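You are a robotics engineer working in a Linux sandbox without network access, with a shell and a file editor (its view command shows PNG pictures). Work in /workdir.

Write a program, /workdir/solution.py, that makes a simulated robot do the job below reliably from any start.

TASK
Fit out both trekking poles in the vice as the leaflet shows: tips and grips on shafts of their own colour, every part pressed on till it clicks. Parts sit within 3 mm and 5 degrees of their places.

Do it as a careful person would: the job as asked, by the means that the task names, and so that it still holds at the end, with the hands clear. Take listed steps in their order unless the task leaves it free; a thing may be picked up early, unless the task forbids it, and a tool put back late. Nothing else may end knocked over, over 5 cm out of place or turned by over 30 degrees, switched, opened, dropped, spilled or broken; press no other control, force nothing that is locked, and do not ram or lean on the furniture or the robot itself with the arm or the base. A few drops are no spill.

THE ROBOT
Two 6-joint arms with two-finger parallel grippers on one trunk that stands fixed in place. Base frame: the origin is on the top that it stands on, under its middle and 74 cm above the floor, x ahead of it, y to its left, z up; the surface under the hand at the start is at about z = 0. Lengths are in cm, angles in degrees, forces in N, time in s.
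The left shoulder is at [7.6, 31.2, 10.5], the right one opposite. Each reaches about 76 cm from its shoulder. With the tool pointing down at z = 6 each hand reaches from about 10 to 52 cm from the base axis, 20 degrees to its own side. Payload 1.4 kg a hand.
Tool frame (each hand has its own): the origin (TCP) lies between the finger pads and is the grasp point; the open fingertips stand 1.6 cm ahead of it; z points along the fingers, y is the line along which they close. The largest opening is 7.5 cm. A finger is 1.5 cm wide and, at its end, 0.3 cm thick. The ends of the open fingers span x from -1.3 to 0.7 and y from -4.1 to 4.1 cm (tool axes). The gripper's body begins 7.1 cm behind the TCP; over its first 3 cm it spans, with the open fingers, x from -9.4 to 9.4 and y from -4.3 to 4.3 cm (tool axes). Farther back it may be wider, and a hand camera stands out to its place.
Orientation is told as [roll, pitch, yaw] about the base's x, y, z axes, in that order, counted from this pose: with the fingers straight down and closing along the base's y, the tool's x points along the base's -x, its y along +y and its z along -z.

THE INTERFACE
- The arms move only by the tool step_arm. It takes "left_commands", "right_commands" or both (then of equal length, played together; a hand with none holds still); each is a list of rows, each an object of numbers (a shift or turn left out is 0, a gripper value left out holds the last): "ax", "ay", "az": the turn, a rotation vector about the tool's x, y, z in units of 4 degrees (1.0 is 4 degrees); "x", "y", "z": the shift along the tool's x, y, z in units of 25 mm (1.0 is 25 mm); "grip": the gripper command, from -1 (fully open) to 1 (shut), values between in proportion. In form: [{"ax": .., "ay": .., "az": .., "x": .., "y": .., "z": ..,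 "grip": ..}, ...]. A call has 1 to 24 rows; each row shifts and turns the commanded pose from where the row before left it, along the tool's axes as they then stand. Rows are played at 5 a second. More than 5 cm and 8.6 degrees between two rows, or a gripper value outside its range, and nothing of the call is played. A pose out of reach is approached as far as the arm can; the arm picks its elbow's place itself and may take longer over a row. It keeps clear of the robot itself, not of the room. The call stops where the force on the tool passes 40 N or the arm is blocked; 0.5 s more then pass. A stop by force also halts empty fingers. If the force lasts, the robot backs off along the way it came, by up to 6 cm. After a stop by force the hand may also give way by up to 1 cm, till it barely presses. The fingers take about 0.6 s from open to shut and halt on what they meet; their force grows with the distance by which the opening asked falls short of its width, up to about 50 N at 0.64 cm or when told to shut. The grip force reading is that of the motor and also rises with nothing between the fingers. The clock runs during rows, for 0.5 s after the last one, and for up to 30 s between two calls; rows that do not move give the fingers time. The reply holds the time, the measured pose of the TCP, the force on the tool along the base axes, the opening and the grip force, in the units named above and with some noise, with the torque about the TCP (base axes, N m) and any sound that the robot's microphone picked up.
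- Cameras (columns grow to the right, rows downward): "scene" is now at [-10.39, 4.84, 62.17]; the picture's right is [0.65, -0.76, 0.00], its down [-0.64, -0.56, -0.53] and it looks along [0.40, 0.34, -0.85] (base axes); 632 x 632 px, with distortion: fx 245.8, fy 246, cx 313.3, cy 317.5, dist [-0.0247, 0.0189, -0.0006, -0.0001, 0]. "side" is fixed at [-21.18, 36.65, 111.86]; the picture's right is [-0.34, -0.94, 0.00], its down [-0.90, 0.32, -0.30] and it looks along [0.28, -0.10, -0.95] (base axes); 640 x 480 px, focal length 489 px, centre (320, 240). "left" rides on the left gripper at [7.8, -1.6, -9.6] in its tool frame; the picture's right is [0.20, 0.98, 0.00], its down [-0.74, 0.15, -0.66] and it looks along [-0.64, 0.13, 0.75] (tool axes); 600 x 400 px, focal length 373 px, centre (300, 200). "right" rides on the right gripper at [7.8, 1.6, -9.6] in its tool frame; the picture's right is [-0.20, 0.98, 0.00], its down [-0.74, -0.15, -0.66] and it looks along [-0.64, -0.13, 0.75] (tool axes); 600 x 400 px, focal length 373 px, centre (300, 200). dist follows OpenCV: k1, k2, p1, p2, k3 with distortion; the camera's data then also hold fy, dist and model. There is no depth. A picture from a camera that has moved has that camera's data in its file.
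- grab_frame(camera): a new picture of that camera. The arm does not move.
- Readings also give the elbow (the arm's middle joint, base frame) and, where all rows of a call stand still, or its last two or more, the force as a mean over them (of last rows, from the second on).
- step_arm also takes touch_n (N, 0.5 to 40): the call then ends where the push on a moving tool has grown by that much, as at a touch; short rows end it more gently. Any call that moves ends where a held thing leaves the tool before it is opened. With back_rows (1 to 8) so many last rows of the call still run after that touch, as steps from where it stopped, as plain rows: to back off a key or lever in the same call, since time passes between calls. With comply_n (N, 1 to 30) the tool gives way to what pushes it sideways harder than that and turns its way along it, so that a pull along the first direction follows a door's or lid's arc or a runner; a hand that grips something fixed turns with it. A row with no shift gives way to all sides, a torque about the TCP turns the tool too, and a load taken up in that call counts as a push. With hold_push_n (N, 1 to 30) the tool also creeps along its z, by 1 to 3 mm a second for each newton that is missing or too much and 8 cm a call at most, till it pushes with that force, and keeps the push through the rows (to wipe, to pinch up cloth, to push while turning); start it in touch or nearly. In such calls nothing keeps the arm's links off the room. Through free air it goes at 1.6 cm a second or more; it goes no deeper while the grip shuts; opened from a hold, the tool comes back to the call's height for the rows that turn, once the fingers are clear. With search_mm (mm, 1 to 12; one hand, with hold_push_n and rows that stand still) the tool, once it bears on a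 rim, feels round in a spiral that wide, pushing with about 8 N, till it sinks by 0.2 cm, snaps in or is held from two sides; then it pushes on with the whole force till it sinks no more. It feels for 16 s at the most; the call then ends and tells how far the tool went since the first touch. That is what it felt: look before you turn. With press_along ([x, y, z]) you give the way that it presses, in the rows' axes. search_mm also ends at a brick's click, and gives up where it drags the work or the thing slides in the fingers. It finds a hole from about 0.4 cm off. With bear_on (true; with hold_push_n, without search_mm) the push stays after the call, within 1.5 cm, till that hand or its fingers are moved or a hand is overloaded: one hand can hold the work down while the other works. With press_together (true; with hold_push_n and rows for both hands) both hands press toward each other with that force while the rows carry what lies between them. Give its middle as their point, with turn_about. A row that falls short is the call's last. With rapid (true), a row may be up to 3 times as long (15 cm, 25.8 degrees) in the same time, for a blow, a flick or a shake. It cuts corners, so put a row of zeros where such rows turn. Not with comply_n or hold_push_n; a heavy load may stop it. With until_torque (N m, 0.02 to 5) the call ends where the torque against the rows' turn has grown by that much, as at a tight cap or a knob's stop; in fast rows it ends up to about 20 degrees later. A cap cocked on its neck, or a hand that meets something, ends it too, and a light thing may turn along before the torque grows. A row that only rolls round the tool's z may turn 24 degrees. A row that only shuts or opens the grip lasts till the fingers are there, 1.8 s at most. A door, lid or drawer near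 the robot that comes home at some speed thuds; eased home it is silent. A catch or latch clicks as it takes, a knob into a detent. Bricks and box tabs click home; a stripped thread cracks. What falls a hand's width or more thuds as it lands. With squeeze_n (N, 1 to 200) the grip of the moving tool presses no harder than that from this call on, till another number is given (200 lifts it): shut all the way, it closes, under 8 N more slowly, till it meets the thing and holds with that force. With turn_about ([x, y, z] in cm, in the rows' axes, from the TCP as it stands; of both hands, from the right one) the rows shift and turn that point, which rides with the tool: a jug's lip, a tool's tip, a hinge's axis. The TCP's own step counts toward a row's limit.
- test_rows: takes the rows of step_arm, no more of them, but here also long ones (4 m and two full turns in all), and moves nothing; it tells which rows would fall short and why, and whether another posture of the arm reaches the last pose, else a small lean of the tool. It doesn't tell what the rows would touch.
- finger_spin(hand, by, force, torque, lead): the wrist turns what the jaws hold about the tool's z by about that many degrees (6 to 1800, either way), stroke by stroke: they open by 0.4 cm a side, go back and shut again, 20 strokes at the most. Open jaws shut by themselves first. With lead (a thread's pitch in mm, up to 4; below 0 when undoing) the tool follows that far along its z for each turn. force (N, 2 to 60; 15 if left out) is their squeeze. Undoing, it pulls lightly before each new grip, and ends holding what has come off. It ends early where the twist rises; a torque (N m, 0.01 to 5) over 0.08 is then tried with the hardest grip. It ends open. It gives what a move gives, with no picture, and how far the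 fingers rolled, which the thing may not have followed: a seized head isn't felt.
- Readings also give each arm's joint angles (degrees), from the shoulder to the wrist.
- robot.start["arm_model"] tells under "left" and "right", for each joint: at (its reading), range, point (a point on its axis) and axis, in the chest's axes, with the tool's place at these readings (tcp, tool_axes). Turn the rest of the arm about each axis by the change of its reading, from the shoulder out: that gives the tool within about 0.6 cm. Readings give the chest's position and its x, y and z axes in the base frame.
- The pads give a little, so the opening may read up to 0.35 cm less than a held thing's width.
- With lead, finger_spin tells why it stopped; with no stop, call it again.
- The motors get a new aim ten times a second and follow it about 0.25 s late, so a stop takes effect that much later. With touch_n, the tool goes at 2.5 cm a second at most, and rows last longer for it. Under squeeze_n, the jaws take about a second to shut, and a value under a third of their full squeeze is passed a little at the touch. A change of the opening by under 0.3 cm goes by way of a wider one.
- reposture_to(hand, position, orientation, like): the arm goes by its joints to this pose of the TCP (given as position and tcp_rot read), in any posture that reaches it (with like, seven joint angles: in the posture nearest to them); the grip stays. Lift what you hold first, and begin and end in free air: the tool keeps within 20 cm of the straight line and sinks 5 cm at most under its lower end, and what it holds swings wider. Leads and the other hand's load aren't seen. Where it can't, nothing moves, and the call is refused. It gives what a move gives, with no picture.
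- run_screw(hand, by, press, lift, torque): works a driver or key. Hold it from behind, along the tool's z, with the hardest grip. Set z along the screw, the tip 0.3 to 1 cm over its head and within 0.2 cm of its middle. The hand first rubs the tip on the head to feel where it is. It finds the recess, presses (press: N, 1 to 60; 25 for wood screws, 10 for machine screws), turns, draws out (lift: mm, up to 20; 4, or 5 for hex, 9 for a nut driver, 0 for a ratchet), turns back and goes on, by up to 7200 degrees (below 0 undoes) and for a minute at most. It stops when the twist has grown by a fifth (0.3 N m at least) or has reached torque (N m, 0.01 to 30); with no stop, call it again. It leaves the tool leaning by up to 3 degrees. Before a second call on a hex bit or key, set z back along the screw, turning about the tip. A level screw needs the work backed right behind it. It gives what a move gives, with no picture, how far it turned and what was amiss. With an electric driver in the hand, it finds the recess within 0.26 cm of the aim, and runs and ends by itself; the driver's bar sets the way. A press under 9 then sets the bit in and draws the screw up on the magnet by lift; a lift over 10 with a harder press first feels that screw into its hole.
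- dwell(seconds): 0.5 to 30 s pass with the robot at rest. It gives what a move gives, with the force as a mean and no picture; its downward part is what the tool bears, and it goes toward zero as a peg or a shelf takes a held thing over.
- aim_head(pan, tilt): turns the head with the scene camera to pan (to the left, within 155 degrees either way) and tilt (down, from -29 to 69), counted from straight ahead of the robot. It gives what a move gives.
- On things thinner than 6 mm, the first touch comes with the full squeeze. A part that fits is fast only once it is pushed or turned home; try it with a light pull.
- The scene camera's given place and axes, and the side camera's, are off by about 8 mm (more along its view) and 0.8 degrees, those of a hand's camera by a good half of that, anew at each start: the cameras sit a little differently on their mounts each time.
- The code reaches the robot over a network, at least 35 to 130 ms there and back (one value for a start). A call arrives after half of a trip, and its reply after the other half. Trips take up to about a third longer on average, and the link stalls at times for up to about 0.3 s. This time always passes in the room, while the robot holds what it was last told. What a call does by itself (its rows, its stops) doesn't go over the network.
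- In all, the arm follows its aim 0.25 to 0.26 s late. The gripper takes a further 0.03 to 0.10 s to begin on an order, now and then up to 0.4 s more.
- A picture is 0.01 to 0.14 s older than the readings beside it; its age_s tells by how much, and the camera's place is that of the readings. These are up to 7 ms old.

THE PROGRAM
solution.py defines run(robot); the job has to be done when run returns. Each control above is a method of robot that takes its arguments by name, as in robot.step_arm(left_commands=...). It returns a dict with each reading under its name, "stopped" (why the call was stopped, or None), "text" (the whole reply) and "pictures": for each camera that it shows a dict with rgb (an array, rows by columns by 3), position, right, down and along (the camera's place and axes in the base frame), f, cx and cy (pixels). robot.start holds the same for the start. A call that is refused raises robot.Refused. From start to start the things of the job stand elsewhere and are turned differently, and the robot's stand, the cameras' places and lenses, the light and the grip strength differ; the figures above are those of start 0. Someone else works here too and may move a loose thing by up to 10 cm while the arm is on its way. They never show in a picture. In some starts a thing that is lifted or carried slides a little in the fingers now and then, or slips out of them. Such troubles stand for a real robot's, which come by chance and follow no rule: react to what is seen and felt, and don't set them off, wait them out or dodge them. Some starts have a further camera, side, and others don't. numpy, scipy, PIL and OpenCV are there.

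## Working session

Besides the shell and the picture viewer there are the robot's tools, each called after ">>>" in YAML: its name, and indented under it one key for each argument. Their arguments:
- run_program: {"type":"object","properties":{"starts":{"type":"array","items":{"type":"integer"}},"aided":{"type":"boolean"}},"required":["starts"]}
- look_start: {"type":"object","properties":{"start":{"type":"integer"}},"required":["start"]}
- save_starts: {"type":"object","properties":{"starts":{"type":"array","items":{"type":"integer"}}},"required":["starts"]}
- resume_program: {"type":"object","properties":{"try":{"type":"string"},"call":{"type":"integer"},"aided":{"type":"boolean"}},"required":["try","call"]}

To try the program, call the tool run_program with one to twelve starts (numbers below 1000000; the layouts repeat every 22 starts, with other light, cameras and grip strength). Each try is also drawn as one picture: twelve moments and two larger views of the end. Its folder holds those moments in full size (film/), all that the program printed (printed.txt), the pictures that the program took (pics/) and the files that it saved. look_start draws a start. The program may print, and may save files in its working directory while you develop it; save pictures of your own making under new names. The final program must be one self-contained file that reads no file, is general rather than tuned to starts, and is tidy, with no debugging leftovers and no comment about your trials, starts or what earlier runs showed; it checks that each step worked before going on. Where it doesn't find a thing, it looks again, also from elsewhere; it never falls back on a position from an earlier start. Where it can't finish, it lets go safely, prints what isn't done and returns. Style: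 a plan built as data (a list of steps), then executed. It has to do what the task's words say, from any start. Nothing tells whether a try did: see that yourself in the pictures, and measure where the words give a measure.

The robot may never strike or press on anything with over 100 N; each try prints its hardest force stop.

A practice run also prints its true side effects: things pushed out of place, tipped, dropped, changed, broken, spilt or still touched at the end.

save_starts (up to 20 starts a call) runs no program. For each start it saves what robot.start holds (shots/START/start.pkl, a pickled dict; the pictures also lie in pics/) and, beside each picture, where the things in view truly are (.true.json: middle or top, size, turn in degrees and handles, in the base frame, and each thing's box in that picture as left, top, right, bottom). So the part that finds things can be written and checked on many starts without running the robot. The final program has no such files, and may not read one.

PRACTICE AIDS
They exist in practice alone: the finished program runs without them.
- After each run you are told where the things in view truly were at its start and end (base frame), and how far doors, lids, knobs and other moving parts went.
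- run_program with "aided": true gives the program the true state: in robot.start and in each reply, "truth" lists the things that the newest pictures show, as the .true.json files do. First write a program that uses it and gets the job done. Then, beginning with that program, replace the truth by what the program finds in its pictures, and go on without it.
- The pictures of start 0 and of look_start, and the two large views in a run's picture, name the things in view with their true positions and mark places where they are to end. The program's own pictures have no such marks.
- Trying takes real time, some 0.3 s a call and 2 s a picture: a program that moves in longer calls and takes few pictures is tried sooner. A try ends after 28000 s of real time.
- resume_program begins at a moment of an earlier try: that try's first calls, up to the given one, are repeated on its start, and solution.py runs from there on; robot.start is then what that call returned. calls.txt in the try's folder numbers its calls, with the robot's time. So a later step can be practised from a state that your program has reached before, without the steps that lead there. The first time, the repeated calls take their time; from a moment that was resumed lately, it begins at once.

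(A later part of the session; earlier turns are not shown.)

```bash
cd /workdir && sed -n 1,330p src/p7_job.py
```

```text
# ---------------------------------------------------------------- choosing how to move a part

@dataclass
class Kind:
    """How a kind of part is held and where it goes."""
    stub: str       # the stub whose pile it joins
    entry: float    # the height of what it goes over
    seat: float     # the height of its foot once it is home
    holds: tuple    # how far above its foot the pads take it; the first is the one for pressing it on
    opening: float  # how far the fingers open around it
    above: float    # from how far above the hand comes down on it
    rests: tuple    # the tilts at which it can lie, also propped up
    halfway: float  # the tilt at which it is let go when it cannot be stood up in one move


KINDS = {'tip': Kind('thin', 7.5, 5.8, (2.4, 0.6, 3.6, 5.2, 6.2), 3.6, 3.0, (0, 18, 78, 97), 97),
         'basket': Kind('thin', 13.0, 6.95, (1.2,), 6.4, 2.0, (0, 25, 155, 180), 80),
         'foot': Kind('thin', 13.0, 10.55, (2.3, 1.1, 2.9), 4.3, 2.8, (0, 82, 180), 82),
         'grip': Kind('thick', 7.5, 4.5, (5.8, 3.5, 8), 5.8, 3.0, (0, 15, 78, 91), 91),
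         'cap': Kind('thick', 16.4, 15.5, (1.15,), 5.3, 2.4, (0, 25, 90, 150, 180), 90)}
PARTS = [f'{colour} {kind}' for kind in KINDS for colour in COLOURS]
TWISTS = np.arange(-112, 113, 7)


def holding(hold, lean):
    """The tool's pose in the frame of a part that it holds."""
    return pointing((0, 0, hold), 0, lean) @ shift(0.25, 0, -0.9)


def threading(stub, spec, way, height):
    """The pose of a part at a height over its stub.

    The way is (yaw, swing, slant): well above its seat, a loose ring may be swung and slanted to spare the wrist.
    """
    yaw, swing, slant = way
    share = np.interp(height - spec.seat, (3, 6), (0, 1))
    return standing(*stub[:2], yaw + share * swing) @ shift(z=height + 0.8) @ turn('y', -share * slant) @ shift(z=-0.8)


def peek(options):
    """The cost of the first of some options, and all of them again; None if there are none."""
    first = next(options, None)
    return first and (first[0], itertools.chain([first], options))


class Planner:
    """The ways in which an arm can take a part from where it is now, and put it elsewhere."""

    def __init__(self, arm, part):
        belief, (colour, kind) = arm.belief, part.split()
        self.arm, self.spec, self.shape = arm, KINDS[kind], belief.things[part].shape
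        self.source, self.stub = belief.pose(part), belief.pose(f'{colour} {self.spec.stub} stub')[:3, 3]
        self.tall = [solid for name, solid in belief.solids().items() if name.endswith('grip') and name != part]
        self.cloud, points = arm.obstacles([part]), moved(self.source, self.shape.cloud)
        self.middle, self.floor, self.upright = points.mean(0), points[:, 2].min(), abs(self.source[2, 2]) > 0.98
        beside = lambda point, radius: np.linalg.norm((self.cloud - point)[:, :2], axis=1) < radius
        pile = beside(self.stub, 2.7) & (self.cloud[:, 2] > VICE_TOP + 0.1)
        self.around_stub = self.cloud[~pile]
        ground = beside(self.middle, self.shape.bound + 4) & (self.cloud[:, 2] < self.floor + 0.4)
        self.around_source = self.cloud[~ground]
        spots = moved(belief.pose('vice'), grid(np.arange(-10, 30, 3), np.arange(-57, 58, 3), (0,)))
        spots = spots[np.abs(arm.reach(spots) - 31) < 17]
        low = np.r_[self.cloud[self.cloud[:, 2] < 8], arm.body.own['base']]
        free = cKDTree(low[:, :2]).query(spots[:, :2])[0]
        costs = np.linalg.norm(spots - self.stub, axis=1) / 5 + np.maximum(0, 11 - free)
        self.spots = [(costs[i], spots[i]) for i in np.argsort(costs) if free[i] > 5][:24]

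    def grasps(self, holds):
        """Yields (lean on the part, the tool's pose in the part's frame, the spins at which it can be taken so).

        A spin is (yaw, roll): the hand may roll a little about a part that lies, to keep off what stands beside it.
        """
        axis = self.source[:3, 2]
        yaws = self.arm.facing(self.middle) + TWISTS if self.upright else bearing(axis) + np.array([0, 180])
        rolls = [0] if self.upright else np.array([0, -17, 17]) / max(0.3, np.hypot(*axis[:2]))
        tips = np.concatenate([self.arm.body.tips + (0, way * self.spec.opening / 2, 0) for way in (1, -1)])
        for hold, lean, roll in itertools.product(holds, range(-175, 181, 5), rolls):
            spins = [(yaw, roll) for yaw in yaws if -36 < wrapped(lean - tilt_of(self.source, yaw)) < 51]
            if spins:
                frame = respun(self.source, *spins[0])
                tool = frame @ holding(hold, lean)
                spare = lowest(tool, tips) - self.floor - 0.15
                yield lean, inverse(frame) @ shift(z=max(0, -spare)) @ tool, spins

    def takes(self, hand, spins):
        """Options to take the part, by spin and opening.

        It costs to twist or roll the wrist, to have a grip stand in the view, and to open the fingers less, as for a
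        part that lies in a gap.
        """
        points, candidates = moved(self.source, self.shape.cloud[::5]), []
        for yaw, roll in spins:
            tool = respun(self.source, yaw, roll) @ hand
            eye = (tool @ self.arm.mount)[:3, 3]
            hidden = np.mean(cast(self.tall, eye, unit(points - eye))[0] < np.linalg.norm(points - eye, axis=1) - 0.5)
            cost = abs(wrapped(yaw - self.arm.facing(self.middle))) / 30 + 10 * bool(roll) + 6 * hidden
            candidates.append((cost, [shift(z=self.spec.above) @ tool, tool], (yaw, roll)))
        width = self.shape.width(hand[2, 3])
        fits = [(0, self.spec.opening, 2)] + [(8, width + 1, 2), (40, width + 0.7, 0.7)] * (not self.upright)
        options = [self.arm.options([(cost + more, poses, (spin, opening)) for cost, poses, spin in candidates],
                                    self.around_source, opening, room) for more, opening, room in fits]
        return heapq.merge(*options, key=lambda option: option[0])

    def mounts(self, hand):
        """Options to press the part on, by way. The hand must lean so that its camera sees the stub from above."""
        lean, spec, candidates = -tilt_of(hand @ DOWN, 0), self.spec, []
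        cost = abs(lean) / 3 + max(0, lean - 25) / 2 + (self.arm.reach(self.stub) / 22) ** 2
        slants = (0, 9) if spec.entry > spec.seat + 6 else (0,)
        for twist, slant in itertools.product(TWISTS if -14 < lean < 44 else (), slants):
            way = self.arm.facing(self.stub) + twist, -np.clip(twist, -4 * slant, 4 * slant), slant
            poses = [threading(self.stub, spec, way, z) @ hand for z in (spec.entry + 1.5, spec.seat - 0.5)]
            candidates.append((cost + abs(twist) / 20 + slant / 2, poses, way))
        return self.arm.options(candidates, self.around_stub, spec.opening)

    def stands(self, hand, tilt):
        """Options to let the part go at a tilt, on a free spot from which it is easy to take again, by its pose."""
        arm, lean, candidates = self.arm, -tilt_of(hand @ DOWN, 0), []
        tilt = math.copysign(tilt, lean)
        tool = self.shape.resting(np.zeros(3), 0, tilt) @ hand
        fall = max(0, 0.7 - lowest(tool, arm.body.corners), 0.1 - lowest(tool, arm.body.tips))
        if fall > (2.5 if tilt else 0.4):
            return iter(())
        for (cost, spot), twist in itertools.product(self.spots, (0, -30, 30, -60, 60, -90, 90)):
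            yaw = arm.facing(spot) + twist
            pose = self.shape.resting(spot + fall * UP, yaw, tilt)
            heading = bearing(-pose[:3, 2]) if tilt % 180 else arm.facing(spot)
            poses = [shift(z=2.5) @ pose @ hand, pose @ hand, pointing(spot + 2.5 * UP, heading, 42 if tilt else 15)]
            candidates.append((cost + abs(twist) / 30 + 8 * fall, poses, pose))
        return arm.options(candidates, self.cloud, self.spec.opening)

    def puts(self, hand, aim):
        """Options to bring the part onto its stub (aim 0) or leave it upright, halfway or upside down (1 to 3)."""
        return self.stands(hand, (0, self.spec.halfway, 180)[aim - 1]) if aim else self.mounts(hand)

    def moves(self, aim):
        """Yields (cost, the tool's pose in the part's frame, options to take it, options to put it)."""
        for lean, hand, spins in self.grasps(self.spec.holds if aim else self.spec.holds[:1]):
            if aim or -14 < lean < 44:
                takes = peek(self.takes(hand, spins))
                puts = takes and peek(self.puts(hand, aim))
                if puts:
                    yield takes[0] + puts[0], hand, takes[1], puts[1]

    def shoves(self):
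        """Options to push the part into the open with shut fingers, by the tool's pose behind it and the stroke."""
        arm, floors, candidates = self.arm, self.arm.belief.floors(), []
        points, others = moved(self.source, self.shape.cloud), cKDTree(self.around_source)
        for heading in range(0, 360, 20):
            way = turn('z', heading)[:3, 0]
            gaps = [others.query(points + way * distance)[0].min() for distance in (0, 2, 4, 6)]
            behind = self.middle + way * (((points - self.middle) @ way).min() - 1.3)
            track = moved(standing(*behind[:2], heading), grid(range(-1, 8), (-1, 0, 1), (20,)))
            ground = max(self.floor, *(20 - cast(floors, point, -UP[None])[0][0] for point in track))
            if min(gaps) > min(gaps[0] - 0.3, 1) and ground + 0.8 < points[:, 2].max():
                cost = 3 * max(0, 6 - gaps[-1]) + abs(arm.reach(self.middle + 6 * way) - 28) / 2 + 5 * ground
                for twist, lean in itertools.product(range(-90, 91, 30), (0, 20, 40)):
                    tool = pointing(behind, arm.facing(behind) + twist, lean)
                    tool = shift(*behind - moved(tool, arm.body.tips.mean(0))) @ tool
                    tool = shift(z=ground + 0.5 - lowest(tool, arm.body.tips)) @ tool
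                    poses = [shift(z=4) @ tool, tool, shift(*7 * way) @ tool]
                    candidates.append((cost + abs(twist) / 60, poses, (tool, 7 * way)))
        return arm.options(candidates, self.around_source, 0.1)


# ---------------------------------------------------------------- the job

class Fitter:
    def __init__(self, robot):
        self.robot, self.belief = robot, Belief()
        self.arms, self.arm = [Arm(robot, side, self.belief) for side in SIDES], None
        self.last_seen, self.finds, self.troubles, self.attempts, self.misses = {}, [], 0, 0, 0

    def whim(self):
        """A random cost that grows with the troubles over a part, so that what keeps failing is done in another way."""
        return 1.5 * np.clip(self.troubles - 1, 0, 8) * self.belief.random.normal()

    # ------------------------------------------------------------ looking

    def survey(self, scene, frames=('vice', 'leaflet', *COLOURS)):
        """Find frames roughly in a picture of the scene camera; returns whether all of them show well."""
        found = []
        for frame in frames:
            y = self.belief.pose('vice')[1, 3]
            area = {'vice': (5, 40, -45, 45), 'leaflet': (28, 56, y - 25, y + 25),
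                    'red': (-5, 45, y + 18, y + 55), 'blue': (-5, 45, y - 55, y - 18)}[frame]
            found.append(self.spot(frame, scene, scene.given, area))
        return all(found)

    def spot(self, frame, picture, camera, area):
        """Start a frame afresh where it shows best in an area; returns whether it shows well."""
        kinds = [kind for kind in KINDS if frame in COLOURS and self.belief.things[f'{frame} {kind}'].frame == frame]
        yaws = np.arange(-30, 31, 1.5) if frame == 'vice' else np.arange(-60, 61, 4)
        screens = [solid for arm in self.arms for solid in arm.solids(arm.q) if frame == 'leaflet']
        *place, score = find(picture, camera, stencil(frame, kinds), area, yaws, screens)
        if score > 0.45 or frame not in self.belief.rests:
            self.belief.attach(frame, 'base', standing(*place), spread(1.5, 1.5, 0, 0, 0, 2 if frame == 'vice' else 5))
        return score > 0.45

    def overview(self):
        """A picture of the scene camera with the arms out of its way."""
        self.park()
        return Picture(self.robot.grab_frame(camera='scene'), 'scene')

    def viewpoints(self, arm, target, height, aside=False):
        """Options for a hand camera to see a point well, with the fingers at least so high."""
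        cloud, out, candidates = arm.obstacles(), (target - arm.linkage.base)[:2], []
        around = cloud[np.linalg.norm((cloud - target)[:, :2], axis=1) > 3]
        screens = cKDTree(around[around[:, 2] > target[2] + 1.5])
        for up, lean, back, twist in grid((0, 2, 4, 7, 10), (-35, -20, -8, 0, 10, 20, 30), (0, 3, 6, 9, 13, 18),
                                          (-35, 0, 20, 50)):
            spot = np.r_[target[:2] - unit(out) * min(back, np.linalg.norm(out) - 11), height + up]
            tool = pointing(spot, bearing(out) + twist * arm.linkage.sign, lean)
            seen = moved(inverse(tool @ arm.mount), target)
            passes = screens.query(np.linspace(target, (tool @ arm.mount)[:3, 3], 12)[2:])[0].min()
            cost = np.linalg.norm(seen) + np.interp(np.linalg.norm(seen[:2] / seen[2]), (0, 0.35, 2), (0, 14, 240))
            cost += 6 * max(0, 2.5 - passes) + max(0, -8 - lean) / 4 + 8 * ((abs(twist) > 30) != aside)
            candidates.append((cost + self.whim() / 3, [tool], None))
        return arm.options(candidates, cloud, wanted=4)

    def viewer(self, target, height):
        """The arm that looks at a point most easily."""
        cost = lambda arm: next(self.viewpoints(arm, target, height), (999,))[0] + 15 * (arm is not self.arm)
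        return min(self.arms, key=cost)

    def view(self, target, height, aside=False):
        """A picture of a point by the working hand's camera, from the best place that it can get to."""
        self.arm.back_out()
        found = self.arm.first_allowed(self.viewpoints(self.arm, target, height, aside), 20)
        if found:
            self.arm.travel(found[1][0])
        return self.arm.photo()

    def lose(self, part):
        self.last_seen[part] = self.belief.pose(part)[:3, 3] * (1, 1, 0)
        self.belief.things[part].frame = 'lost'

    def check(self, picture, frame):
        """Fit a frame and return how well its things show; it is a trouble if a board lacks one of its parts."""
        shares = self.belief.fit(picture, frame)
        if np.median([*shares.values()] or [0]) < 0.45:
            return {}
        for part in PARTS:
            if frame in COLOURS and shares.get(part, 1) < 0.2 and self.belief.in_view(picture, part):
                self.lose(part)
                raise Trouble(f'the {part} has been moved')
        return shares

    def see_leaflet(self, picture):
        """Fit the leaflet if it shows. It stands loose, so its place is never taken for certain."""
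        if self.belief.fit(picture, 'leaflet', 0.5):
            self.belief.loosen('leaflet', spread(0.3, 0.3, 0, 0, 0, 1))

    def measure(self, frame, target, height):
        """Look at a point of the vice or a board and fit that frame; where it is not as thought, find it again."""
        belief = self.belief
        for attempt in range(3):
            picture = self.view(moved(belief.pose(frame), target), height, attempt == 1)
            if self.check(picture, frame):
                return self.see_leaflet(picture)
            x, y, _ = belief.pose(frame)[:3, 3]
            area = x - 13, x + 13, y - 13, y + 13
            if self.spot(frame, picture, belief.pose(picture.camera), area) and self.check(picture, frame):
                return
            self.survey(self.overview(), [frame])
        raise Trouble(f'the {frame} frame is not to be found')

    def use(self, arm):
        """Make an arm the working one; the first time, tune its joints on the vice and its camera on its fingers."""
        if self.arm not in (None, arm):
            self.arm.rest()
        self.arm = arm
        if arm.tuned:
            return
        spots = grid((0,), np.arange(-13, 7) * arm.linkage.sign, (4,))
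        for height, reach in ((17, 21), (13, 14)):
            reaches = arm.reach(moved(self.belief.pose('vice'), spots))
            self.measure('vice', spots[np.abs(reaches - reach).argmin()], height)
            for width in (3, 7.5):
                arm.open_to(width)
                arm.tuned |= bool(self.belief.fit(arm.photo(), arm.side))
        if not arm.tuned:
            raise Trouble('the camera does not see the fingers')

    def confirm(self, part, others=()):
        """Look at a loose part afresh; it is lost unless it lies as thought, upside down or as other guesses say."""
        pose, shape = self.belief.pose(part), self.belief.things[part].shape
        flipped = pose @ shift(z=shape.top) @ turn('y', 180)
        guesses = [('base', T, spread(0.35, 0.35, 0.15, 3, 3, 3)) for T in (pose, flipped)]
        middle, height = moved(pose, shape.middle), min(moved(pose, shape.cloud)[:, 2].max() + 5, 15)
        self.use(self.viewer(middle, height))
        for aside in (True, False):
            if self.belief.settle(self.view(middle, height, aside), part, [*guesses, *others], 0.7):
                return True
        self.belief.things[part].frame = 'lost'
        return False

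    def seek_on_stub(self, part):
        """See whether a part that was lost near its stub has dropped onto it, or hangs askew from its top."""
        belief, spec, stub = self.belief, KINDS[part.split()[1]], self.stub(part)
        if np.linalg.norm((stub - self.last_seen[part])[:2]) > 3:
            return False
        if np.linalg.norm((stub - self.arm.tool()[:3, 3])[:2]) > 5:
            target, height = np.r_[stub[:2], spec.seat + 2], spec.entry + belief.things[part].shape.top + 2
            self.use(self.viewer(target, height))
            picture = self.view(target, height)
        else:
            picture = self.arm.photo()
        belief.fit(picture, 'vice')
        x, y, _ = self.stub(part)
        threaded = [shift(x, y, z) for z in np.arange(spec.seat, spec.entry + 0.5)]
        askew = [standing(x, y, yaw) @ shift(z=spec.entry - 0.4) @ turn('y', tilt)
                 for tilt, yaw in grid((20, 40), range(0, 360, 30))]
        guesses = ([('base', pose, spread(0.15, 0.15, 0.5, 3, 3, 0)) for pose in threaded]
                   + [('base', pose, spread(0.15, 0.15, 0.2, 7, 7, 7)) for pose in askew])
        return belief.settle(picture, part, guesses, 0.65) and self.confirm(part, guesses)

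    def seek(self, part, views):
        """Search for a lost part in up to so many views, and see how it lies; returns whether it is found.

        The views are wide, but close at a hint and at an arm's base, where a high camera cannot look down. A spot at
        which the part has often been found to no avail is passed over.
        """
        belief, shape, tilts = self.belief, self.belief.things[part].shape, KINDS[part.split()[1]].rests
        search = Search(belief, self.last_seen[part])
        for view in range(views):
            with contextlib.suppress(Trouble):
                if view == 4:
                    search.note(Evidence(belief, self.overview(), shape), False)
```

```bash
cd /workdir && sed -n 331,650p src/p7_job.py
```

```text
                target, hinted = search.next_spot()
                if target is None:
                    break
                close = hinted or min(arm.reach(target) for arm in self.arms) < 17
                height = target[2] + max(shape.top, 4) + 5 if close else 17
                self.use(self.viewer(target + UP, height))
                self.arm.open_to(7.5)
                picture = self.view(target + UP, height, hinted == 2)
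                for frame in ('vice', *COLOURS):
                    belief.fit(picture, frame)
                self.see_leaflet(picture)
                evidence = Evidence(belief, picture, shape)
                search.note(evidence, True)
                guesses = [('base', pose, spread(0.3, 0.3, 0.2, 5, 5, 5)) for cell, spot in evidence.patches()
                           if np.linalg.norm(spot - target) < 6 and count_near(spot, self.finds) < 3
                           for pose in evidence.poses(cell, spot, tilts)]
                if belief.settle(picture, part, guesses, 0.65) and self.confirm(part):
                    self.finds.append(moved(belief.pose(part), shape.middle))
                    return True
        self.finds = []
        return False

    def locate(self, part):
        """See that a part is where it is thought to be, or else find it; first find what else has been moved."""
        belief, thing = self.belief, self.belief.things[part]
        for other in [name for name in self.last_seen if name != part and belief.things[name].frame == 'lost']:
            stray = belief.things[other]
            stray.frame, stray.at = ('base', belief.pose(other)) if self.seek(other, 4) else ('missing', shift())
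        if thing.frame in COLOURS:
            move = self.choose(part)
            self.use(move[0] if move else self.viewer(belief.pose(part)[:3, 3], 17))
            return self.measure(thing.frame, thing.at[:3, 3] / 2, 17)
        if thing.frame in ('part', 'base'):
            self.last_seen[part] = belief.pose(part)[:3, 3] * (1, 1, 0)
            if self.confirm(part):
                return
        for colour in COLOURS:
            if np.linalg.norm(belief.pose(colour)[:3, 3] - self.last_seen[part]) < 11:
                self.use(self.viewer(belief.pose(colour)[:3, 3], 17))
                self.measure(colour, UP, 17)
        if not (self.seek_on_stub(part) or self.seek(part, 50)):
            self.misses += 1
            raise Trouble('it is nowhere to be seen')

    def see_held(self, picture, part):
        """Measure how the part sits in the fingers, even if it has slid; returns whether it shows."""
        held = inverse(self.arm.tool()) @ self.belief.pose(part)
        guesses = [(self.arm.side, held @ shift(z=-slid), spread(0.15 * doubt, 0.05, 0.15 * doubt, 1, 2 * doubt, 0))
                   for doubt, slid in ((1, 0), (3, 0), (8, 0), (6, 2.5), (6, 5))]
        return self.belief.settle(picture, part, guesses[:1], 0.72) or self.belief.settle(picture, part, guesses)

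    def see_at_vice(self, picture, part):
        """Measure the held part and the vice in one picture; returns whether both show."""
        return self.see_held(picture, part) and bool(self.belief.fit(picture, 'vice'))

    # ------------------------------------------------------------ handling

    def choose(self, part):
        """The best move of a part, if any: the arm, the tool's pose in the part's frame, the spin and the opening."""
        planners = [Planner(arm, part) for arm in self.arms]
        for aim in range(4):
            moves = [(cost + 4 * (planner.arm is not self.arm) + self.whim(), planner.arm, *rest)
                     for planner in planners for cost, *rest in planner.moves(aim)]
            for _, arm, hand, takes, puts in sorted(moves, key=lambda move: move[0]):
                if arm is not self.arm:
                    self.park()
                take = arm.first_allowed(takes, 5)
                if take and arm.first_allowed(puts, 5):
                    return arm, hand, *take[2]
        return None

    def shove(self, part):
        """Push a loose part out of a tight spot."""
        options = [(cost + self.whim(), arm, path, choice) for arm in self.arms
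                   for cost, path, choice in itertools.islice(Planner(arm, part).shoves(), 12)]
        for _, arm, path, (tool, stroke) in sorted(options, key=lambda option: option[0]):
            if arm is not self.arm:
                self.park()
            if arm.allowed(*path) and arm.route(arm.q, path[0]):
                self.use(arm)
                arm.open_to(0)
                arm.travel(path[0])
                self.belief.fit(arm.photo(), 'part')
                if arm.feel(tool, 8):
                    arm.slide(shift(z=0.5) @ arm.tool())
                arm.feel(shift(*stroke) @ arm.tool(), 10)
                return self.lose(part)

    def steer(self, goal, look, within):
        """Go gently to a pose that the pictures keep correcting."""
        for _ in range(4):
            self.arm.slide(goal(), touch_n=15)
            look(self.arm.photo())
            distance, angle = apart(self.arm.tool(), goal())
            if distance < within and angle < 10 * within:
                return

    def take(self, part):
        """Get a part into the fingers and lift it clear."""
        belief, thing, spec = self.belief, self.belief.things[part], KINDS[part.split()[1]]
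        self.locate(part)
        move = self.choose(part)
        if not move:
            if thing.frame == 'part' and not self.on_stub(part):
                self.shove(part)
            raise Trouble('no hand could get at it')
        arm, hand, spin, opening = move
        self.use(arm)
        arm.open_to(opening)
        carrier = thing.frame
        grasp = lambda up: shift(z=up) @ respun(belief.pose(part), *spin) @ hand
        look = lambda picture: self.check(picture, carrier)
        arm.travel(arm.joints_for(grasp(spec.above)))
        if not look(arm.photo()):
            self.lose(part)
            raise Trouble('it is not where it should be')
        self.steer(lambda: grasp(1), look, 0.2)
        self.steer(lambda: grasp(0), look, 0.15)
        held = inverse(arm.tool()) @ respun(belief.pose(part), *spin)
        arm.open_to(0)
        if not 0.6 < arm.opening < thing.shape.width(hand[2, 3]) + 1:
            arm.open_to(opening)
            self.lose(part)
            raise Trouble('the fingers did not close on it')
        held[1, 3], self.finds, self.attempts, self.misses = 0, [], 0, 0
        belief.attach('part', arm.side, held, spread(0.15, 0.05, 0.15, 1, 2, 0))
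        thing.frame, thing.at, arm.load, arm.trail = 'part', shift(), Block('robot', thing.shape.cloud), []
        if not self.on_stub(part):
            arm.slide(shift(z=3) @ arm.tool(), 0.5)
        picture = arm.photo()
        self.see_held(picture, part)
        if carrier in COLOURS:
            belief.loosen(carrier, spread(0.2, 0.2, 0, 0, 0, 1))
            belief.fit(picture, carrier)

    def stub(self, part):
        colour, kind = part.split()
        return self.belief.pose(f'{colour} {KINDS[kind].stub} stub')[:3, 3]

    def on_stub(self, part):
        """Whether a part is threaded onto its stub, and not just hanging askew from its top."""
        axis, foot = self.belief.pose(part)[:3, 2:].T
        depth = KINDS[part.split()[1]].entry - foot[2]
        return np.linalg.norm((foot - self.stub(part))[:2]) < 0.8 and depth > (-0.2 if axis[2] > 0.975 else 1)

    def hand(self):
        return inverse(self.belief.pose('part')) @ self.arm.tool()

    def put(self, part):
        """Press the held part on or, if that does not work as it is held, let it go on the table for a better hold."""
        if self.on_stub(part):
            return self.press(part, (bearing(self.belief.pose(part)[:3, 0]), 0, 0))
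        planner = Planner(self.arm, part)
        for aim in range(1 if self.attempts >= 3 else 0, 4):
            found = self.arm.first_allowed(planner.puts(self.hand(), aim))
            if found:
                self.troubles += aim > 1
                return self.set_down(part, found[2]) if aim else self.mount(part, found[2])
        raise Trouble('there is nowhere to put it')

    def let_go(self, part):
        """Open the fingers, draw them off a little, and note where the part stays."""
        self.belief.attach('part', 'base', self.belief.pose(part), spread(0.1, 0.1, 0.3, 1, 1, 1))
        self.arm.load = None
        self.arm.open_to(KINDS[part.split()[1]].opening)
        self.arm.slide(shift(z=1.5) @ self.arm.tool())

    def set_down(self, part, pose):
        """Lower the held part onto the table, from higher up if it is not known how it hangs."""
        arm, above = self.arm, lambda height: shift(z=height) @ pose @ self.hand()
        height = 2.5 if self.see_held(arm.photo(), part) else 7
        arm.travel(arm.joints_for(above(height)))
        self.see_held(arm.photo(), part)
        if not arm.feel(above(0.6), 12):
            arm.feel(above(-0.1), 6)
        self.let_go(part)

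    def over_stub(self, part, way, height):
        """The pose of the tool that holds the part at a height over its stub."""
        return threading(self.stub(part), KINDS[part.split()[1]], way, height) @ self.hand()

    def mount(self, part, way):
        """Carry the held part over its stub, line the two up by sight, and press it on."""
        arm, spec = self.arm, KINDS[part.split()[1]]
        look = lambda picture: self.see_at_vice(picture, part)
        self.attempts += 1
        arm.travel(arm.joints_for(self.over_stub(part, way, spec.entry + 1.5)))
        if not look(arm.photo()):
            raise Trouble('it does not show over its stub')
        self.steer(lambda: self.over_stub(part, way, spec.entry + 0.4), look, 0.1)
        if spec.entry > spec.seat + 4:
            self.steer(lambda: self.over_stub(part, way, spec.seat + 3), look, 0.1)
        self.press(part, way)

    def press(self, part, way):
        """Push the held part down its stub till it clicks, then let go and see that it sits."""
        arm, belief, (colour, kind) = self.arm, self.belief, part.split()
        spec, push = KINDS[kind], 0.2
        for _ in range(20):
            height, force = belief.pose(part)[2, 3], arm.read('force')[2]
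            if belief.clicked or force > 26 or push > 2:
                break
            if height > spec.seat + 0.7 and force < 6:
                arm.feel(self.over_stub(part, way, spec.seat + 0.3), 12)
            elif arm.play(arm.rows(arm.line(shift(z=-push) @ arm.tool(), 0.1))):
                break
            elif belief.pose(part)[2, 3] > height - 0.05:
                push *= 1.5
        if not (belief.clicked or self.holds_fast(part, way)):
            raise Trouble('it did not click')
        if kind == 'foot':
            self.straighten(part)
        self.let_go(part)
        belief.things[part].frame, belief.things[part].at = 'vice', shift(0, STUBS[colour, spec.stub], spec.seat)
        belief.fit(arm.photo(), 'vice')

    def straighten(self, part):
        """Bring the held top of a pile back over the middle of its stub, on which the pile has some play."""
        arm, belief = self.arm, self.belief
        for _ in range(4):
            if not self.see_at_vice(arm.photo(), part):
                return
            off = (self.stub(part) - moved(belief.pose(part), belief.things[part].shape.middle)) * (1, 1, 0)
            if not 0.08 < np.linalg.norm(off) < 0.5 or arm.feel(shift(*0.8 * off) @ arm.tool(), 8):
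                return

    def holds_fast(self, part, way):
        """Draw the held part off its stub; returns whether it resists that, down on its seat."""
        spec = KINDS[part.split()[1]]
        self.arm.slide(shift(z=0.3) @ self.arm.tool(), 0.2)
        for _ in range(2):
            if not self.arm.feel(self.over_stub(part, way, spec.entry + 1), 18):
                return False
        return self.belief.pose(part)[2, 3] < spec.seat + 0.5

    def recover(self, part):
        """After a trouble, get the hand clear, and trust what is known a little less."""
        arm = self.arm
        if arm is None:
            return
        if self.belief.things[part].frame == 'part' and self.belief.rests['part'][0] in SIDES and not arm.load:
            self.lose(part)
        for frame in ('vice', *COLOURS):
            self.belief.loosen(frame, spread(0.3, 0.3, 0, 0, 0, 0.7))
        if not (arm.load and self.on_stub(part)):
            arm.glide(arm.raised(arm.q, arm.tool()[2, 3] + 3), 0.6)
            arm.back_out()

    # ------------------------------------------------------------ the steps of the plan

    def begin(self):
        sure = self.survey(Picture(self.robot.start, 'scene'))
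        for arm in self.arms:
            arm.glide(arm.raised(arm.q, 18))
            arm.glide(arm.raised(arm.q, 22, (19, 19)))
        self.park()
        if not sure:
            self.survey(self.overview())

    def fit_out(self, part):
        """Get a part home, going on from wherever it is after each trouble."""
        self.troubles, self.belief.clicked, trouble = 0, False, None
        for _ in range(25):
            try:
                if trouble:
                    trouble = None
                    self.recover(part)
                if not (self.arm and self.arm.load):
                    self.take(part)
                self.put(part)
            except (Trouble, self.robot.Refused) as error:
                self.troubles, trouble = self.troubles + 1, error
                print(f'{part}: {error}')
            if self.belief.things[part].frame == 'vice':
                return
            if self.misses == 3:
                break
        raise Trouble(trouble or 'it cannot be brought onto its stub')

    def park(self):
        for arm in sorted(self.arms, key=lambda arm: arm is not self.arm):
            arm.rest()

    def give_up(self):
        """Lay down what is held and take the hands clear, as far as that can be done."""
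        self.attempts = 3
        held = [part for part in PARTS if self.belief.things[part].frame == 'part' and self.arm.load]
        steps = [functools.partial(step, part) for part in held
                 for step in ([self.let_go] if self.on_stub(part) else [self.recover, self.put])]
        for step in [*steps, self.park]:
            try:
                step()
            except (Trouble, self.robot.Refused) as error:
                print(f'While giving up: {error}')


PLAN = ([('survey the bench', Fitter.begin)]
        + [(f'fit the {part}', Fitter.fit_out, part) for part in PARTS]
        + [('take the hands clear', Fitter.park)])


def run(robot):
    fitter = Fitter(robot)
    for index, (name, step, *arguments) in enumerate(PLAN):
        try:
            step(fitter, *arguments)
        except (Trouble, robot.Refused) as error:
            print(f'Could not {name}: {error}.')
            fitter.give_up()
            print('Not done:', ', '.join(left[0] for left in PLAN[index:]))
            return
    print('Both poles are fitted out.')
```

>>> run_program:
  starts: [110,111,112,113,114,115,116,117,118,119,120]
  aided: false

```text
start 110: the program ran to its end; ended at 477 s after 404 calls; force stops 0; side effects: none; picture: runs/031_start110/film.png
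truly, at the start (base frame, cm): red pole tip middle [8.2, 52.4, 4.6], turned -105.0 degrees; mud basket middle [15.0, 56.8, 1.8], turned -105.0 degrees; rubber foot middle [8.8, 58.4, 2.8], turned -105.0 degrees; red pole grip middle [14.4, 50.7, 7.0], turned -105.0 degrees; grip cap middle [3.2, 56.3, 2.0], turned -105.0 degrees; blue pole tip middle [17.2, -1.8, 4.6], turned -70.0 degrees; mud basket middle [24.4, -5.6, 1.8], turned -70.0 degrees; rubber foot middle [18.3, -7.8, 2.8], turned -70.0 degrees; blue pole grip middle [23.3, 0.4, 7.0], turned -70.0 degrees; grip cap middle [12.6, -6.1, 2.0], turned -70.0 degrees; leaflet middle [37.2, 34.2, 13.3], turned -86.0 degrees; left peg board middle [9.9, 55.0, 1.3], turned -105.0 degrees; right peg board middle [19.2, -4.3, 1.3], turned -70.0 degrees
truly, at the end (base frame, cm): red pole tip middle [16.0, 36.5, 9.4], turned 120.0 degrees; mud basket middle [16.0, 36.5, 7.8], turned -79.0 degrees; rubber foot middle [15.9, 36.4, 12.4], turned -134.0 degrees; red pole grip middle [16.0, 27.5, 10.5], turned -160.0 degrees; grip cap middle [16.0, 27.5, 16.5], turned 145.0 degrees; blue pole tip middle [16.0, 18.5, 9.4], turned -8.0 degrees; mud basket middle [16.0, 18.5, 7.8], turned -85.0 degrees; rubber foot middle [16.1, 18.5, 12.4], turned -62.0 degrees; blue pole grip middle [16.0, 9.5, 10.5], turned -75.0 degrees; grip cap middle [16.0, 9.5, 16.5], turned -55.0 degrees; left peg board middle [9.9, 55.0, 1.3], turned -105.0 degrees; leaflet middle [37.2, 34.2, 13.3], turned -86.0 degrees
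Both poles are fitted out.

start 111: the program ran to its end; ended at 564 s after 475 calls; force stops 0; side effects: none; picture: runs/031_start111/film.png
truly, at the start (base frame, cm): red pole tip middle [17.3, 8.9, 4.6], turned -86.0 degrees; mud basket middle [22.4, 15.3, 1.8], turned -86.0 degrees; rubber foot middle [16.0, 14.8, 2.8], turned -86.0 degrees; red pole grip middle [23.8, 9.3, 7.0], turned -86.0 degrees; grip cap middle [11.4, 11.0, 2.0], turned -86.0 degrees; blue pole tip middle [23.5, -44.0, 4.6], turned -90.0 degrees; mud basket middle [29.0, -50.0, 1.8], turned -90.0 degrees; rubber foot middle [22.5, -50.0, 2.8], turned -90.0 degrees; blue pole grip middle [30.0, -44.0, 7.0], turned -90.0 degrees; grip cap middle [17.7, -46.5, 2.0], turned -90.0 degrees; right peg board middle [24.5, -47.0, 1.3], turned -90.0 degrees; left peg board middle [18.1, 12.0, 1.3], turned -86.0 degrees; leaflet middle [43.9, -7.2, 13.3], turned -83.0 degrees
truly, at the end (base frame, cm): red pole tip middle [16.0, -3.5, 9.4], turned -21.0 degrees; mud basket middle [16.0, -3.5, 7.8], turned -101.0 degrees; rubber foot middle [16.0, -3.5, 12.4], turned -104.0 degrees; red pole grip middle [16.0, -12.5, 10.5], turned -91.0 degrees; grip cap middle [16.0, -12.5, 16.5], turned -109.0 degrees; blue pole tip middle [16.0, -21.5, 9.4], turned 80.0 degrees; mud basket middle [16.0, -21.5, 7.8], turned 6.0 degrees; rubber foot middle [16.1, -21.4, 12.4], turned 0.0 degrees; blue pole grip middle [16.0, -30.5, 10.5], turned -91.0 degrees; grip cap middle [16.0, -30.5, 16.5], turned -81.0 degrees; right peg board middle [24.5, -47.0, 1.3], turned -90.0 degrees; leaflet middle [43.9, -7.2, 13.3], turned -83.0 degrees; left peg board middle [18.1, 12.0, 1.3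], turned -86.0 degrees
red foot: the red foot has been moved
red foot: it is not where it should be
red foot: it is not where it should be
Both poles are fitted out.

start 112: the program ran to its end; ended at 476 s after 391 calls; force stops 0; side effects: none; picture: runs/031_start112/film.png
truly, at the start (base frame, cm): red pole tip middle [8.0, 48.5, 4.6], turned -67.0 degrees; mud basket middle [10.7, 56.1, 1.8], turned -67.0 degrees; rubber foot middle [4.7, 53.6, 2.8], turned -67.0 degrees; red pole grip middle [13.9, 51.0, 7.0], turned -67.0 degrees; grip cap middle [1.6, 48.5, 2.0], turned -67.0 degrees; blue pole tip middle [20.3, -4.5, 4.6], turned -91.0 degrees; mud basket middle [25.8, -10.6, 1.8], turned -91.0 degrees; rubber foot middle [19.3, -10.5, 2.8], turned -91.0 degrees; blue pole grip middle [26.8, -4.6, 7.0], turned -91.0 degrees; grip cap middle [14.5, -6.9, 2.0], turned -91.0 degrees; leaflet middle [42.8, 31.8, 13.3], turned -97.0 degrees; right peg board middle [21.3, -7.5, 1.3], turned -91.0 degrees; left peg board middle [7.7, 51.6, 1.3], turned -67.0 degrees
truly, at the end (base frame, cm): red pole tip middle [16.0, 36.5, 9.4], turned 177.0 degrees; mud basket middle [16.0, 36.5, 7.8], turned -92.0 degrees; rubber foot middle [16.1, 36.6, 12.4], turned -127.0 degrees; red pole grip middle [16.0, 27.5, 10.5], turned -124.0 degrees; grip cap middle [16.0, 27.5, 16.5], turned -152.0 degrees; blue pole tip middle [16.1, 18.4, 9.5], turned 4.0 degrees; mud basket middle [16.0, 18.5, 7.9], turned -77.0 degrees; rubber foot middle [16.1, 18.4, 12.5], turned -68.0 degrees; blue pole grip middle [16.0, 9.5, 10.5], turned -97.0 degrees; grip cap middle [16.0, 9.5, 16.5], turned -78.0 degrees; left peg board middle [7.7, 51.7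, 1.3], turned -67.0 degrees; leaflet middle [42.8, 31.8, 13.3], turned -97.0 degrees; right peg board middle [21.3, -7.5, 1.3], turned -91.0 degrees
Both poles are fitted out.

start 113: the program ran to its end; ended at 523 s after 421 calls; force stops 0; side effects: none; picture: runs/031_start113/film.png
truly, at the start (base frame, cm): red pole tip middle [18.3, 13.1, 4.6], turned -83.0 degrees; mud basket middle [23.1, 19.7, 1.8], turned -83.0 degrees; rubber foot middle [16.6, 18.9, 2.8], turned -83.0 degrees; red pole grip middle [24.8, 13.8, 7.0], turned -83.0 degrees; grip cap middle [12.3, 14.9, 2.0], turned -83.0 degrees; blue pole tip middle [10.8, -45.4, 4.6], turned -89.0 degrees; mud basket middle [16.5, -51.2, 1.8], turned -89.0 degrees; rubber foot middle [10.0, -51.4, 2.8], turned -89.0 degrees; blue pole grip middle [17.3, -45.2, 7.0], turned -89.0 degrees; grip cap middle [5.1, -48.0, 2.0], turned -89.0 degrees; leaflet middle [39.8, -29.0, 13.3], turned -107.0 degrees; left peg board middle [19.0, 16.2, 1.3], turned -83.0 degrees; right peg board middle [11.9, -48.3, 1.3], turned -89.0 degrees
truly, at the end (base frame, cm): red pole tip middle [16.0, -3.5, 9.4], turned -20.0 degrees; mud basket middle [16.0, -3.5, 7.8], turned 142.0 degrees; rubber foot middle [16.0, -3.4, 12.4], turned -92.0 degrees; red pole grip middle [16.0, -12.5, 10.5], turned -89.0 degrees; grip cap middle [16.0, -12.5, 16.5], turned -126.0 degrees; blue pole tip middle [16.0, -21.5, 9.5], turned 80.0 degrees; mud basket middle [16.0, -21.5, 7.9], turned 8.0 degrees; rubber foot middle [16.0, -21.5, 12.5], turned 26.0 degrees; blue pole grip middle [16.0, -30.5, 10.5], turned -66.0 degrees; grip cap middle [16.0, -30.5, 16.5], turned 31.0 degrees; leaflet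 middle [39.8, -29.0, 13.3], turned -107.0 degrees; left peg board middle [19.0, 16.2, 1.3], turned -83.0 degrees; right peg board middle [11.9, -48.3, 1.3], turned -89.0 degrees
Both poles are fitted out.

start 114: the program ran to its end; ended at 515 s after 395 calls; force stops 0; side effects: none; picture: runs/031_start114/film.png
truly, at the start (base frame, cm): red pole tip middle [7.5, 47.5, 4.6], turned -94.0 degrees; mud basket middle [13.4, 53.1, 1.8], turned -94.0 degrees; rubber foot middle [6.9, 53.5, 2.8], turned -94.0 degrees; red pole grip middle [14.0, 47.1, 7.0], turned -94.0 degrees; grip cap middle [1.9, 50.3, 2.0], turned -94.0 degrees; blue pole tip middle [22.2, -8.1, 4.6], turned -84.0 degrees; mud basket middle [28.3, -13.5, 1.8], turned -84.0 degrees; rubber foot middle [21.9, -14.2, 2.8], turned -84.0 degrees; blue pole grip middle [28.7, -7.4, 7.0], turned -84.0 degrees; grip cap middle [16.7, -11.3, 2.0], turned -84.0 degrees; leaflet middle [39.8, 23.0, 13.3], turned -91.0 degrees; right peg board middle [23.5, -11.0, 1.3], turned -84.0 degrees; left peg board middle [8.7, 50.4, 1.3], turned -94.0 degrees
truly, at the end (base frame, cm): red pole tip middle [16.0, 36.5, 9.4], turned 177.0 degrees; mud basket middle [16.0, 36.5, 7.8], turned -84.0 degrees; rubber foot middle [16.0, 36.5, 12.4], turned -135.0 degrees; red pole grip middle [16.0, 27.5, 10.5], turned -141.0 degrees; grip cap middle [16.0, 27.5, 16.5], turned 126.0 degrees; blue pole tip middle [16.0, 18.5, 9.4], turned 3.0 degrees; mud basket middle [16.0, 18.5, 7.8], turned -36.0 degrees; rubber foot middle [16.0, 18.5, 12.4], turned -64.0 degrees; blue pole grip middle [16.0, 9.5, 10.5], turned 16.0 degrees; grip cap middle [16.0, 9.5, 16.5], turned -73.0 degrees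; left peg board middle [8.7, 50.4, 1.3], turned -94.0 degrees; leaflet middle [39.8, 23.0, 13.3], turned -91.0 degrees; right peg board middle [23.5, -11.0, 1.3], turned -84.0 degrees
blue cap: it is not where it should be
Both poles are fitted out.

start 115: the program ran to its end; ended at 502 s after 436 calls; force stops 0; side effects: none; picture: runs/031_start115/film.png
truly, at the start (base frame, cm): red pole tip middle [21.0, 5.8, 4.6], turned -123.0 degrees; mud basket middle [28.9, 7.9, 1.8], turned -123.0 degrees; rubber foot middle [23.4, 11.4, 2.8], turned -123.0 degrees; red pole grip middle [26.5, 2.3, 7.0], turned -123.0 degrees; grip cap middle [17.4, 11.0, 2.0], turned -123.0 degrees; blue pole tip middle [12.4, -48.9, 4.6], turned -84.0 degrees; mud basket middle [18.5, -54.3, 1.8], turned -84.0 degrees; rubber foot middle [12.1, -55.0, 2.8], turned -84.0 degrees; blue pole grip middle [18.8, -48.2, 7.0], turned -84.0 degrees; grip cap middle [6.9, -52.1, 2.0], turned -84.0 degrees; leaflet middle [41.6, -29.6, 13.3], turned -74.0 degrees; left peg board middle [23.4, 7.8, 1.3], turned -123.0 degrees; right peg board middle [13.7, -51.8, 1.3], turned -84.0 degrees
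truly, at the end (base frame, cm): red pole tip middle [16.0, -3.4, 9.4], turned -162.0 degrees; mud basket middle [16.0, -3.5, 7.8], turned -69.0 degrees; rubber foot middle [16.0, -3.4, 12.4], turned -131.0 degrees; red pole grip middle [16.0, -12.5, 10.5], turned -120.0 degrees; grip cap middle [16.0, -12.5, 16.5], turned -129.0 degrees; blue pole tip middle [16.1, -21.5, 9.5], turned 80.0 degrees; mud basket middle [16.0, -21.5, 7.9], turned 14.0 degrees; rubber foot middle [16.1, -21.4, 12.5], turned 28.0 degrees; blue pole grip middle [16.0, -30.5, 10.5], turned -60.0 degrees; grip cap middle [16.0, -30.5, 16.5], turned 22.0 degrees; leaflet middle [41.6, -29.6, 13.3], turned -74.0 degrees; right peg board middle [13.7, -51.8, 1.3], turned -84.0 degrees; left peg board middle [23.5, 7.8, 1.3], turned -123.0 degrees
red foot: the red foot has been moved
Both poles are fitted out.

start 116: the program ran to its end; ended at 486 s after 411 calls; force stops 0; side effects: none; picture: runs/031_start116/film.png
truly, at the start (base frame, cm): red pole tip middle [25.8, 11.0, 4.6], turned -72.0 degrees; mud basket middle [29.2, 18.4, 1.8], turned -72.0 degrees; rubber foot middle [23.0, 16.4, 2.8], turned -72.0 degrees; red pole grip middle [32.0, 13.0, 7.0], turned -72.0 degrees; grip cap middle [19.5, 11.6, 2.0], turned -72.0 degrees; blue pole tip middle [15.2, -44.9, 4.6], turned -76.0 degrees; mud basket middle [22.0, -49.3, 1.8], turned -76.0 degrees; rubber foot middle [15.7, -50.9, 2.8], turned -76.0 degrees; blue pole grip middle [21.5, -43.2, 7.0], turned -76.0 degrees; grip cap middle [10.2, -48.7, 2.0], turned -76.0 degrees; right peg board middle [16.9, -47.5, 1.3], turned -76.0 degrees; left peg board middle [25.8, 14.2, 1.3], turned -72.0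 degrees
truly, at the end (base frame, cm): red pole tip middle [16.0, -3.5, 9.5], turned -18.0 degrees; mud basket middle [16.0, -3.5, 7.9], turned 143.0 degrees; rubber foot middle [16.0, -3.5, 12.5], turned -73.0 degrees; red pole grip middle [16.0, -12.5, 10.5], turned -71.0 degrees; grip cap middle [16.0, -12.5, 16.5], turned -77.0 degrees; blue pole tip middle [16.0, -21.5, 9.4], turned 79.0 degrees; mud basket middle [16.0, -21.5, 7.8], turned 15.0 degrees; rubber foot middle [16.0, -21.5, 12.4], turned 22.0 degrees; blue pole grip middle [16.0, -30.5, 10.5], turned -66.0 degrees; grip cap middle [16.0, -30.5, 16.5], turned -61.0 degrees; leaflet middle [43.3, -18.3, 13.3], turned -85.0 degrees; right peg board middle [16.9, -47.5, 1.3], turned -76.0 degrees; left peg board middle [25.8, 14.2, 1.3], turned -72.0 degrees
blue cap: it is not where it should be
Both poles are fitted out.

start 117: the program ran to its end; ended at 496 s after 418 calls; force stops 0; side effects: none; picture: runs/031_start117/film.png
truly, at the start (base frame, cm): red pole tip middle [24.4, 8.3, 4.6], turned -107.0 degrees; mud basket middle [31.4, 12.5, 1.8], turned -107.0 degrees; rubber foot middle [25.2, 14.3, 2.8], turned -107.0 degrees; red pole grip middle [30.7, 6.4, 7.0], turned -107.0 degrees; grip cap middle [19.6, 12.3, 2.0], turned -107.0 degrees; blue pole tip middle [11.4, -46.9, 4.6], turned -110.0 degrees; mud basket middle [14.5, -54.4, 1.8], turned -110.0 degrees; rubber foot middle [8.4, -52.2, 2.8], turned -110.0 degrees; blue pole grip middle [17.5, -49.0, 7.0], turned -110.0 degrees; grip cap middle [5.1, -47.3, 2.0], turned -110.0 degrees; leaflet middle [40.1, -29.3, 13.3], turned -99.0 degrees; left peg board middle [26.2, 10.9, 1.3], turned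 -107.0 degrees; right peg board middle [11.3, -50.0, 1.3], turned -110.0 degrees
truly, at the end (base frame, cm): red pole tip middle [16.0, -3.5, 9.4], turned -27.0 degrees; mud basket middle [16.0, -3.5, 7.9], turned 143.0 degrees; rubber foot middle [16.1, -3.5, 12.5], turned 151.0 degrees; red pole grip middle [16.0, -12.5, 10.5], turned -102.0 degrees; grip cap middle [16.0, -12.5, 16.5], turned -118.0 degrees; blue pole tip middle [16.1, -21.5, 9.4], turned 81.0 degrees; mud basket middle [16.0, -21.5, 7.8], turned 4.0 degrees; rubber foot middle [16.2, -21.4, 12.4], turned 16.0 degrees; blue pole grip middle [16.0, -30.5, 10.5], turned -60.0 degrees; grip cap middle [16.0, -30.5, 16.5], turned 10.0 degrees; leaflet middle [40.1, -29.3, 13.3], turned -99.0 degrees; left peg board middle [26.2, 10.9, 1.3], turned -107.0 degrees; right peg board middle [11.3, -50.0, 1.3], turned -110.0 degrees
Both poles are fitted out.

start 118: the program ran to its end; ended at 526 s after 444 calls; force stops 0; side effects: none; picture: runs/031_start118/film.png
truly, at the start (base frame, cm): red pole tip middle [7.5, 48.5, 4.6], turned -76.0 degrees; mud basket middle [11.4, 55.7, 1.8], turned -76.0 degrees; rubber foot middle [5.1, 54.0, 2.8], turned -76.0 degrees; red pole grip middle [13.8, 50.1, 7.0], turned -76.0 degrees; grip cap middle [1.3, 49.5, 2.0], turned -76.0 degrees; blue pole tip middle [19.0, -8.4, 4.6], turned -84.0 degrees; mud basket middle [25.1, -13.7, 1.8], turned -84.0 degrees; rubber foot middle [18.7, -14.5, 2.8], turned -84.0 degrees; blue pole grip middle [25.4, -7.7, 7.0], turned -84.0 degrees; grip cap middle [13.5, -11.5, 2.0], turned -84.0 degrees; leaflet middle [45.8, 24.8, 13.3], turned -100.0 degrees; right peg board middle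 [20.3, -11.3, 1.3], turned -84.0 degrees; left peg board middle [7.8, 51.6, 1.3], turned -76.0 degrees
truly, at the end (base frame, cm): red pole tip middle [16.0, 36.5, 9.4], turned 174.0 degrees; mud basket middle [16.0, 36.5, 7.8], turned -93.0 degrees; rubber foot middle [16.1, 36.6, 12.4], turned -130.0 degrees; red pole grip middle [16.0, 27.5, 10.5], turned -133.0 degrees; grip cap middle [16.0, 27.5, 16.5], turned 136.0 degrees; blue pole tip middle [16.0, 18.5, 9.4], turned -6.0 degrees; mud basket middle [16.0, 18.5, 7.8], turned -39.0 degrees; rubber foot middle [16.0, 18.4, 12.4], turned -67.0 degrees; blue pole grip middle [16.0, 9.5, 10.5], turned -85.0 degrees; grip cap middle [16.0, 9.5, 16.5], turned -68.0 degrees; left peg board middle [7.8, 51.6, 1.3], turned -76.0 degrees; leaflet middle [45.8, 24.8, 13.3], turned -100.0 degrees; right peg board middle [20.3, -11.3, 1.3], turned -84.0 degrees
Both poles are fitted out.

start 119: the program ran to its end; ended at 481 s after 408 calls; force stops 0; side effects: none; picture: runs/031_start119/film.png
truly, at the start (base frame, cm): red pole tip middle [11.3, 54.1, 4.6], turned -72.0 degrees; mud basket middle [14.7, 61.5, 1.8], turned -72.0 degrees; rubber foot middle [8.5, 59.5, 2.8], turned -72.0 degrees; red pole grip middle [17.5, 56.0, 7.0], turned -72.0 degrees; grip cap middle [5.0, 54.6, 2.0], turned -72.0 degrees; blue pole tip middle [24.4, -5.6, 4.6], turned -125.0 degrees; mud basket middle [25.5, -13.6, 1.8], turned -125.0 degrees; rubber foot middle [20.1, -9.9, 2.8], turned -125.0 degrees; blue pole grip middle [29.7, -9.3, 7.0], turned -125.0 degrees; grip cap middle [18.2, -4.3, 2.0], turned -125.0 degrees; leaflet middle [38.4, 29.1, 13.3], turned -99.0 degrees; right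 peg board middle [23.5, -8.6, 1.3], turned -125.0 degrees; left peg board middle [11.3, 57.2, 1.3], turned -72.0 degrees
truly, at the end (base frame, cm): red pole tip middle [16.0, 36.5, 9.5], turned -160.0 degrees; mud basket middle [16.0, 36.5, 7.9], turned -93.0 degrees; rubber foot middle [15.9, 36.4, 12.5], turned -125.0 degrees; red pole grip middle [16.0, 27.5, 10.5], turned -128.0 degrees; grip cap middle [16.0, 27.5, 16.5], turned 177.0 degrees; blue pole tip middle [16.0, 18.5, 9.5], turned -7.0 degrees; mud basket middle [16.0, 18.5, 7.9], turned -39.0 degrees; rubber foot middle [16.0, 18.5, 12.5], turned -105.0 degrees; blue pole grip middle [16.0, 9.5, 10.5], turned -131.0 degrees; grip cap middle [16.0, 9.5, 16.5], turned -126.0 degrees; left peg board middle [11.4, 57.2, 1.3], turned -72.0 degrees; leaflet middle [38.4, 29.1, 13.3], turned -99.0 degrees; right peg board middle [23.5, -8.6, 1.3], turned -125.0 degrees
Both poles are fitted out.

start 120: the program ran to its end; ended at 453 s after 412 calls; force stops 0; side effects: none; picture: runs/031_start120/film.png
truly, at the start (base frame, cm): red pole tip middle [5.0, 45.3, 4.6], turned -62.0 degrees; mud basket middle [7.1, 53.2, 1.8], turned -62.0 degrees; rubber foot middle [1.3, 50.2, 2.8], turned -62.0 degrees; red pole grip middle [10.7, 48.3, 7.0], turned -62.0 degrees; grip cap middle [-1.3, 44.8, 2.0], turned -62.0 degrees; blue pole tip middle [16.6, -7.2, 4.6], turned -68.0 degrees; mud basket middle [24.0, -10.7, 1.8], turned -68.0 degrees; rubber foot middle [18.0, -13.2, 2.8], turned -68.0 degrees; blue pole grip middle [22.7, -4.8, 7.0], turned -68.0 degrees; grip cap middle [12.2, -11.7, 2.0], turned -68.0 degrees; leaflet middle [37.2, 33.8, 13.3], turned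 -83.0 degrees; left peg board middle [4.5, 48.4, 1.3], turned -62.0 degrees; right peg board middle [18.7, -9.6, 1.3], turned -68.0 degrees
truly, at the end (base frame, cm): red pole tip middle [15.9, 36.4, 9.4], turned -133.0 degrees; mud basket middle [16.0, 36.5, 7.8], turned -89.0 degrees; rubber foot middle [15.8, 36.4, 12.4], turned -134.0 degrees; red pole grip middle [16.0, 27.5, 10.5], turned -128.0 degrees; grip cap middle [16.0, 27.5, 16.5], turned -119.0 degrees; blue pole tip middle [16.0, 18.5, 9.5], turned -9.0 degrees; mud basket middle [16.0, 18.5, 7.9], turned -87.0 degrees; rubber foot middle [16.0, 18.4, 12.5], turned -65.0 degrees; blue pole grip middle [16.0, 9.5, 10.5], turned -68.0 degrees; grip cap middle [16.0, 9.5, 16.5], turned -52.0 degrees; leaflet middle [37.2, 33.8, 13.3], turned -83.0 degrees; left peg board middle [4.5, 48.4, 1.3], turned -62.0 degrees; right peg board middle [18.7, -9.6, 1.3], turned -68.0 degrees
blue basket: a pose is out of reach
Both poles are fitted out.
```

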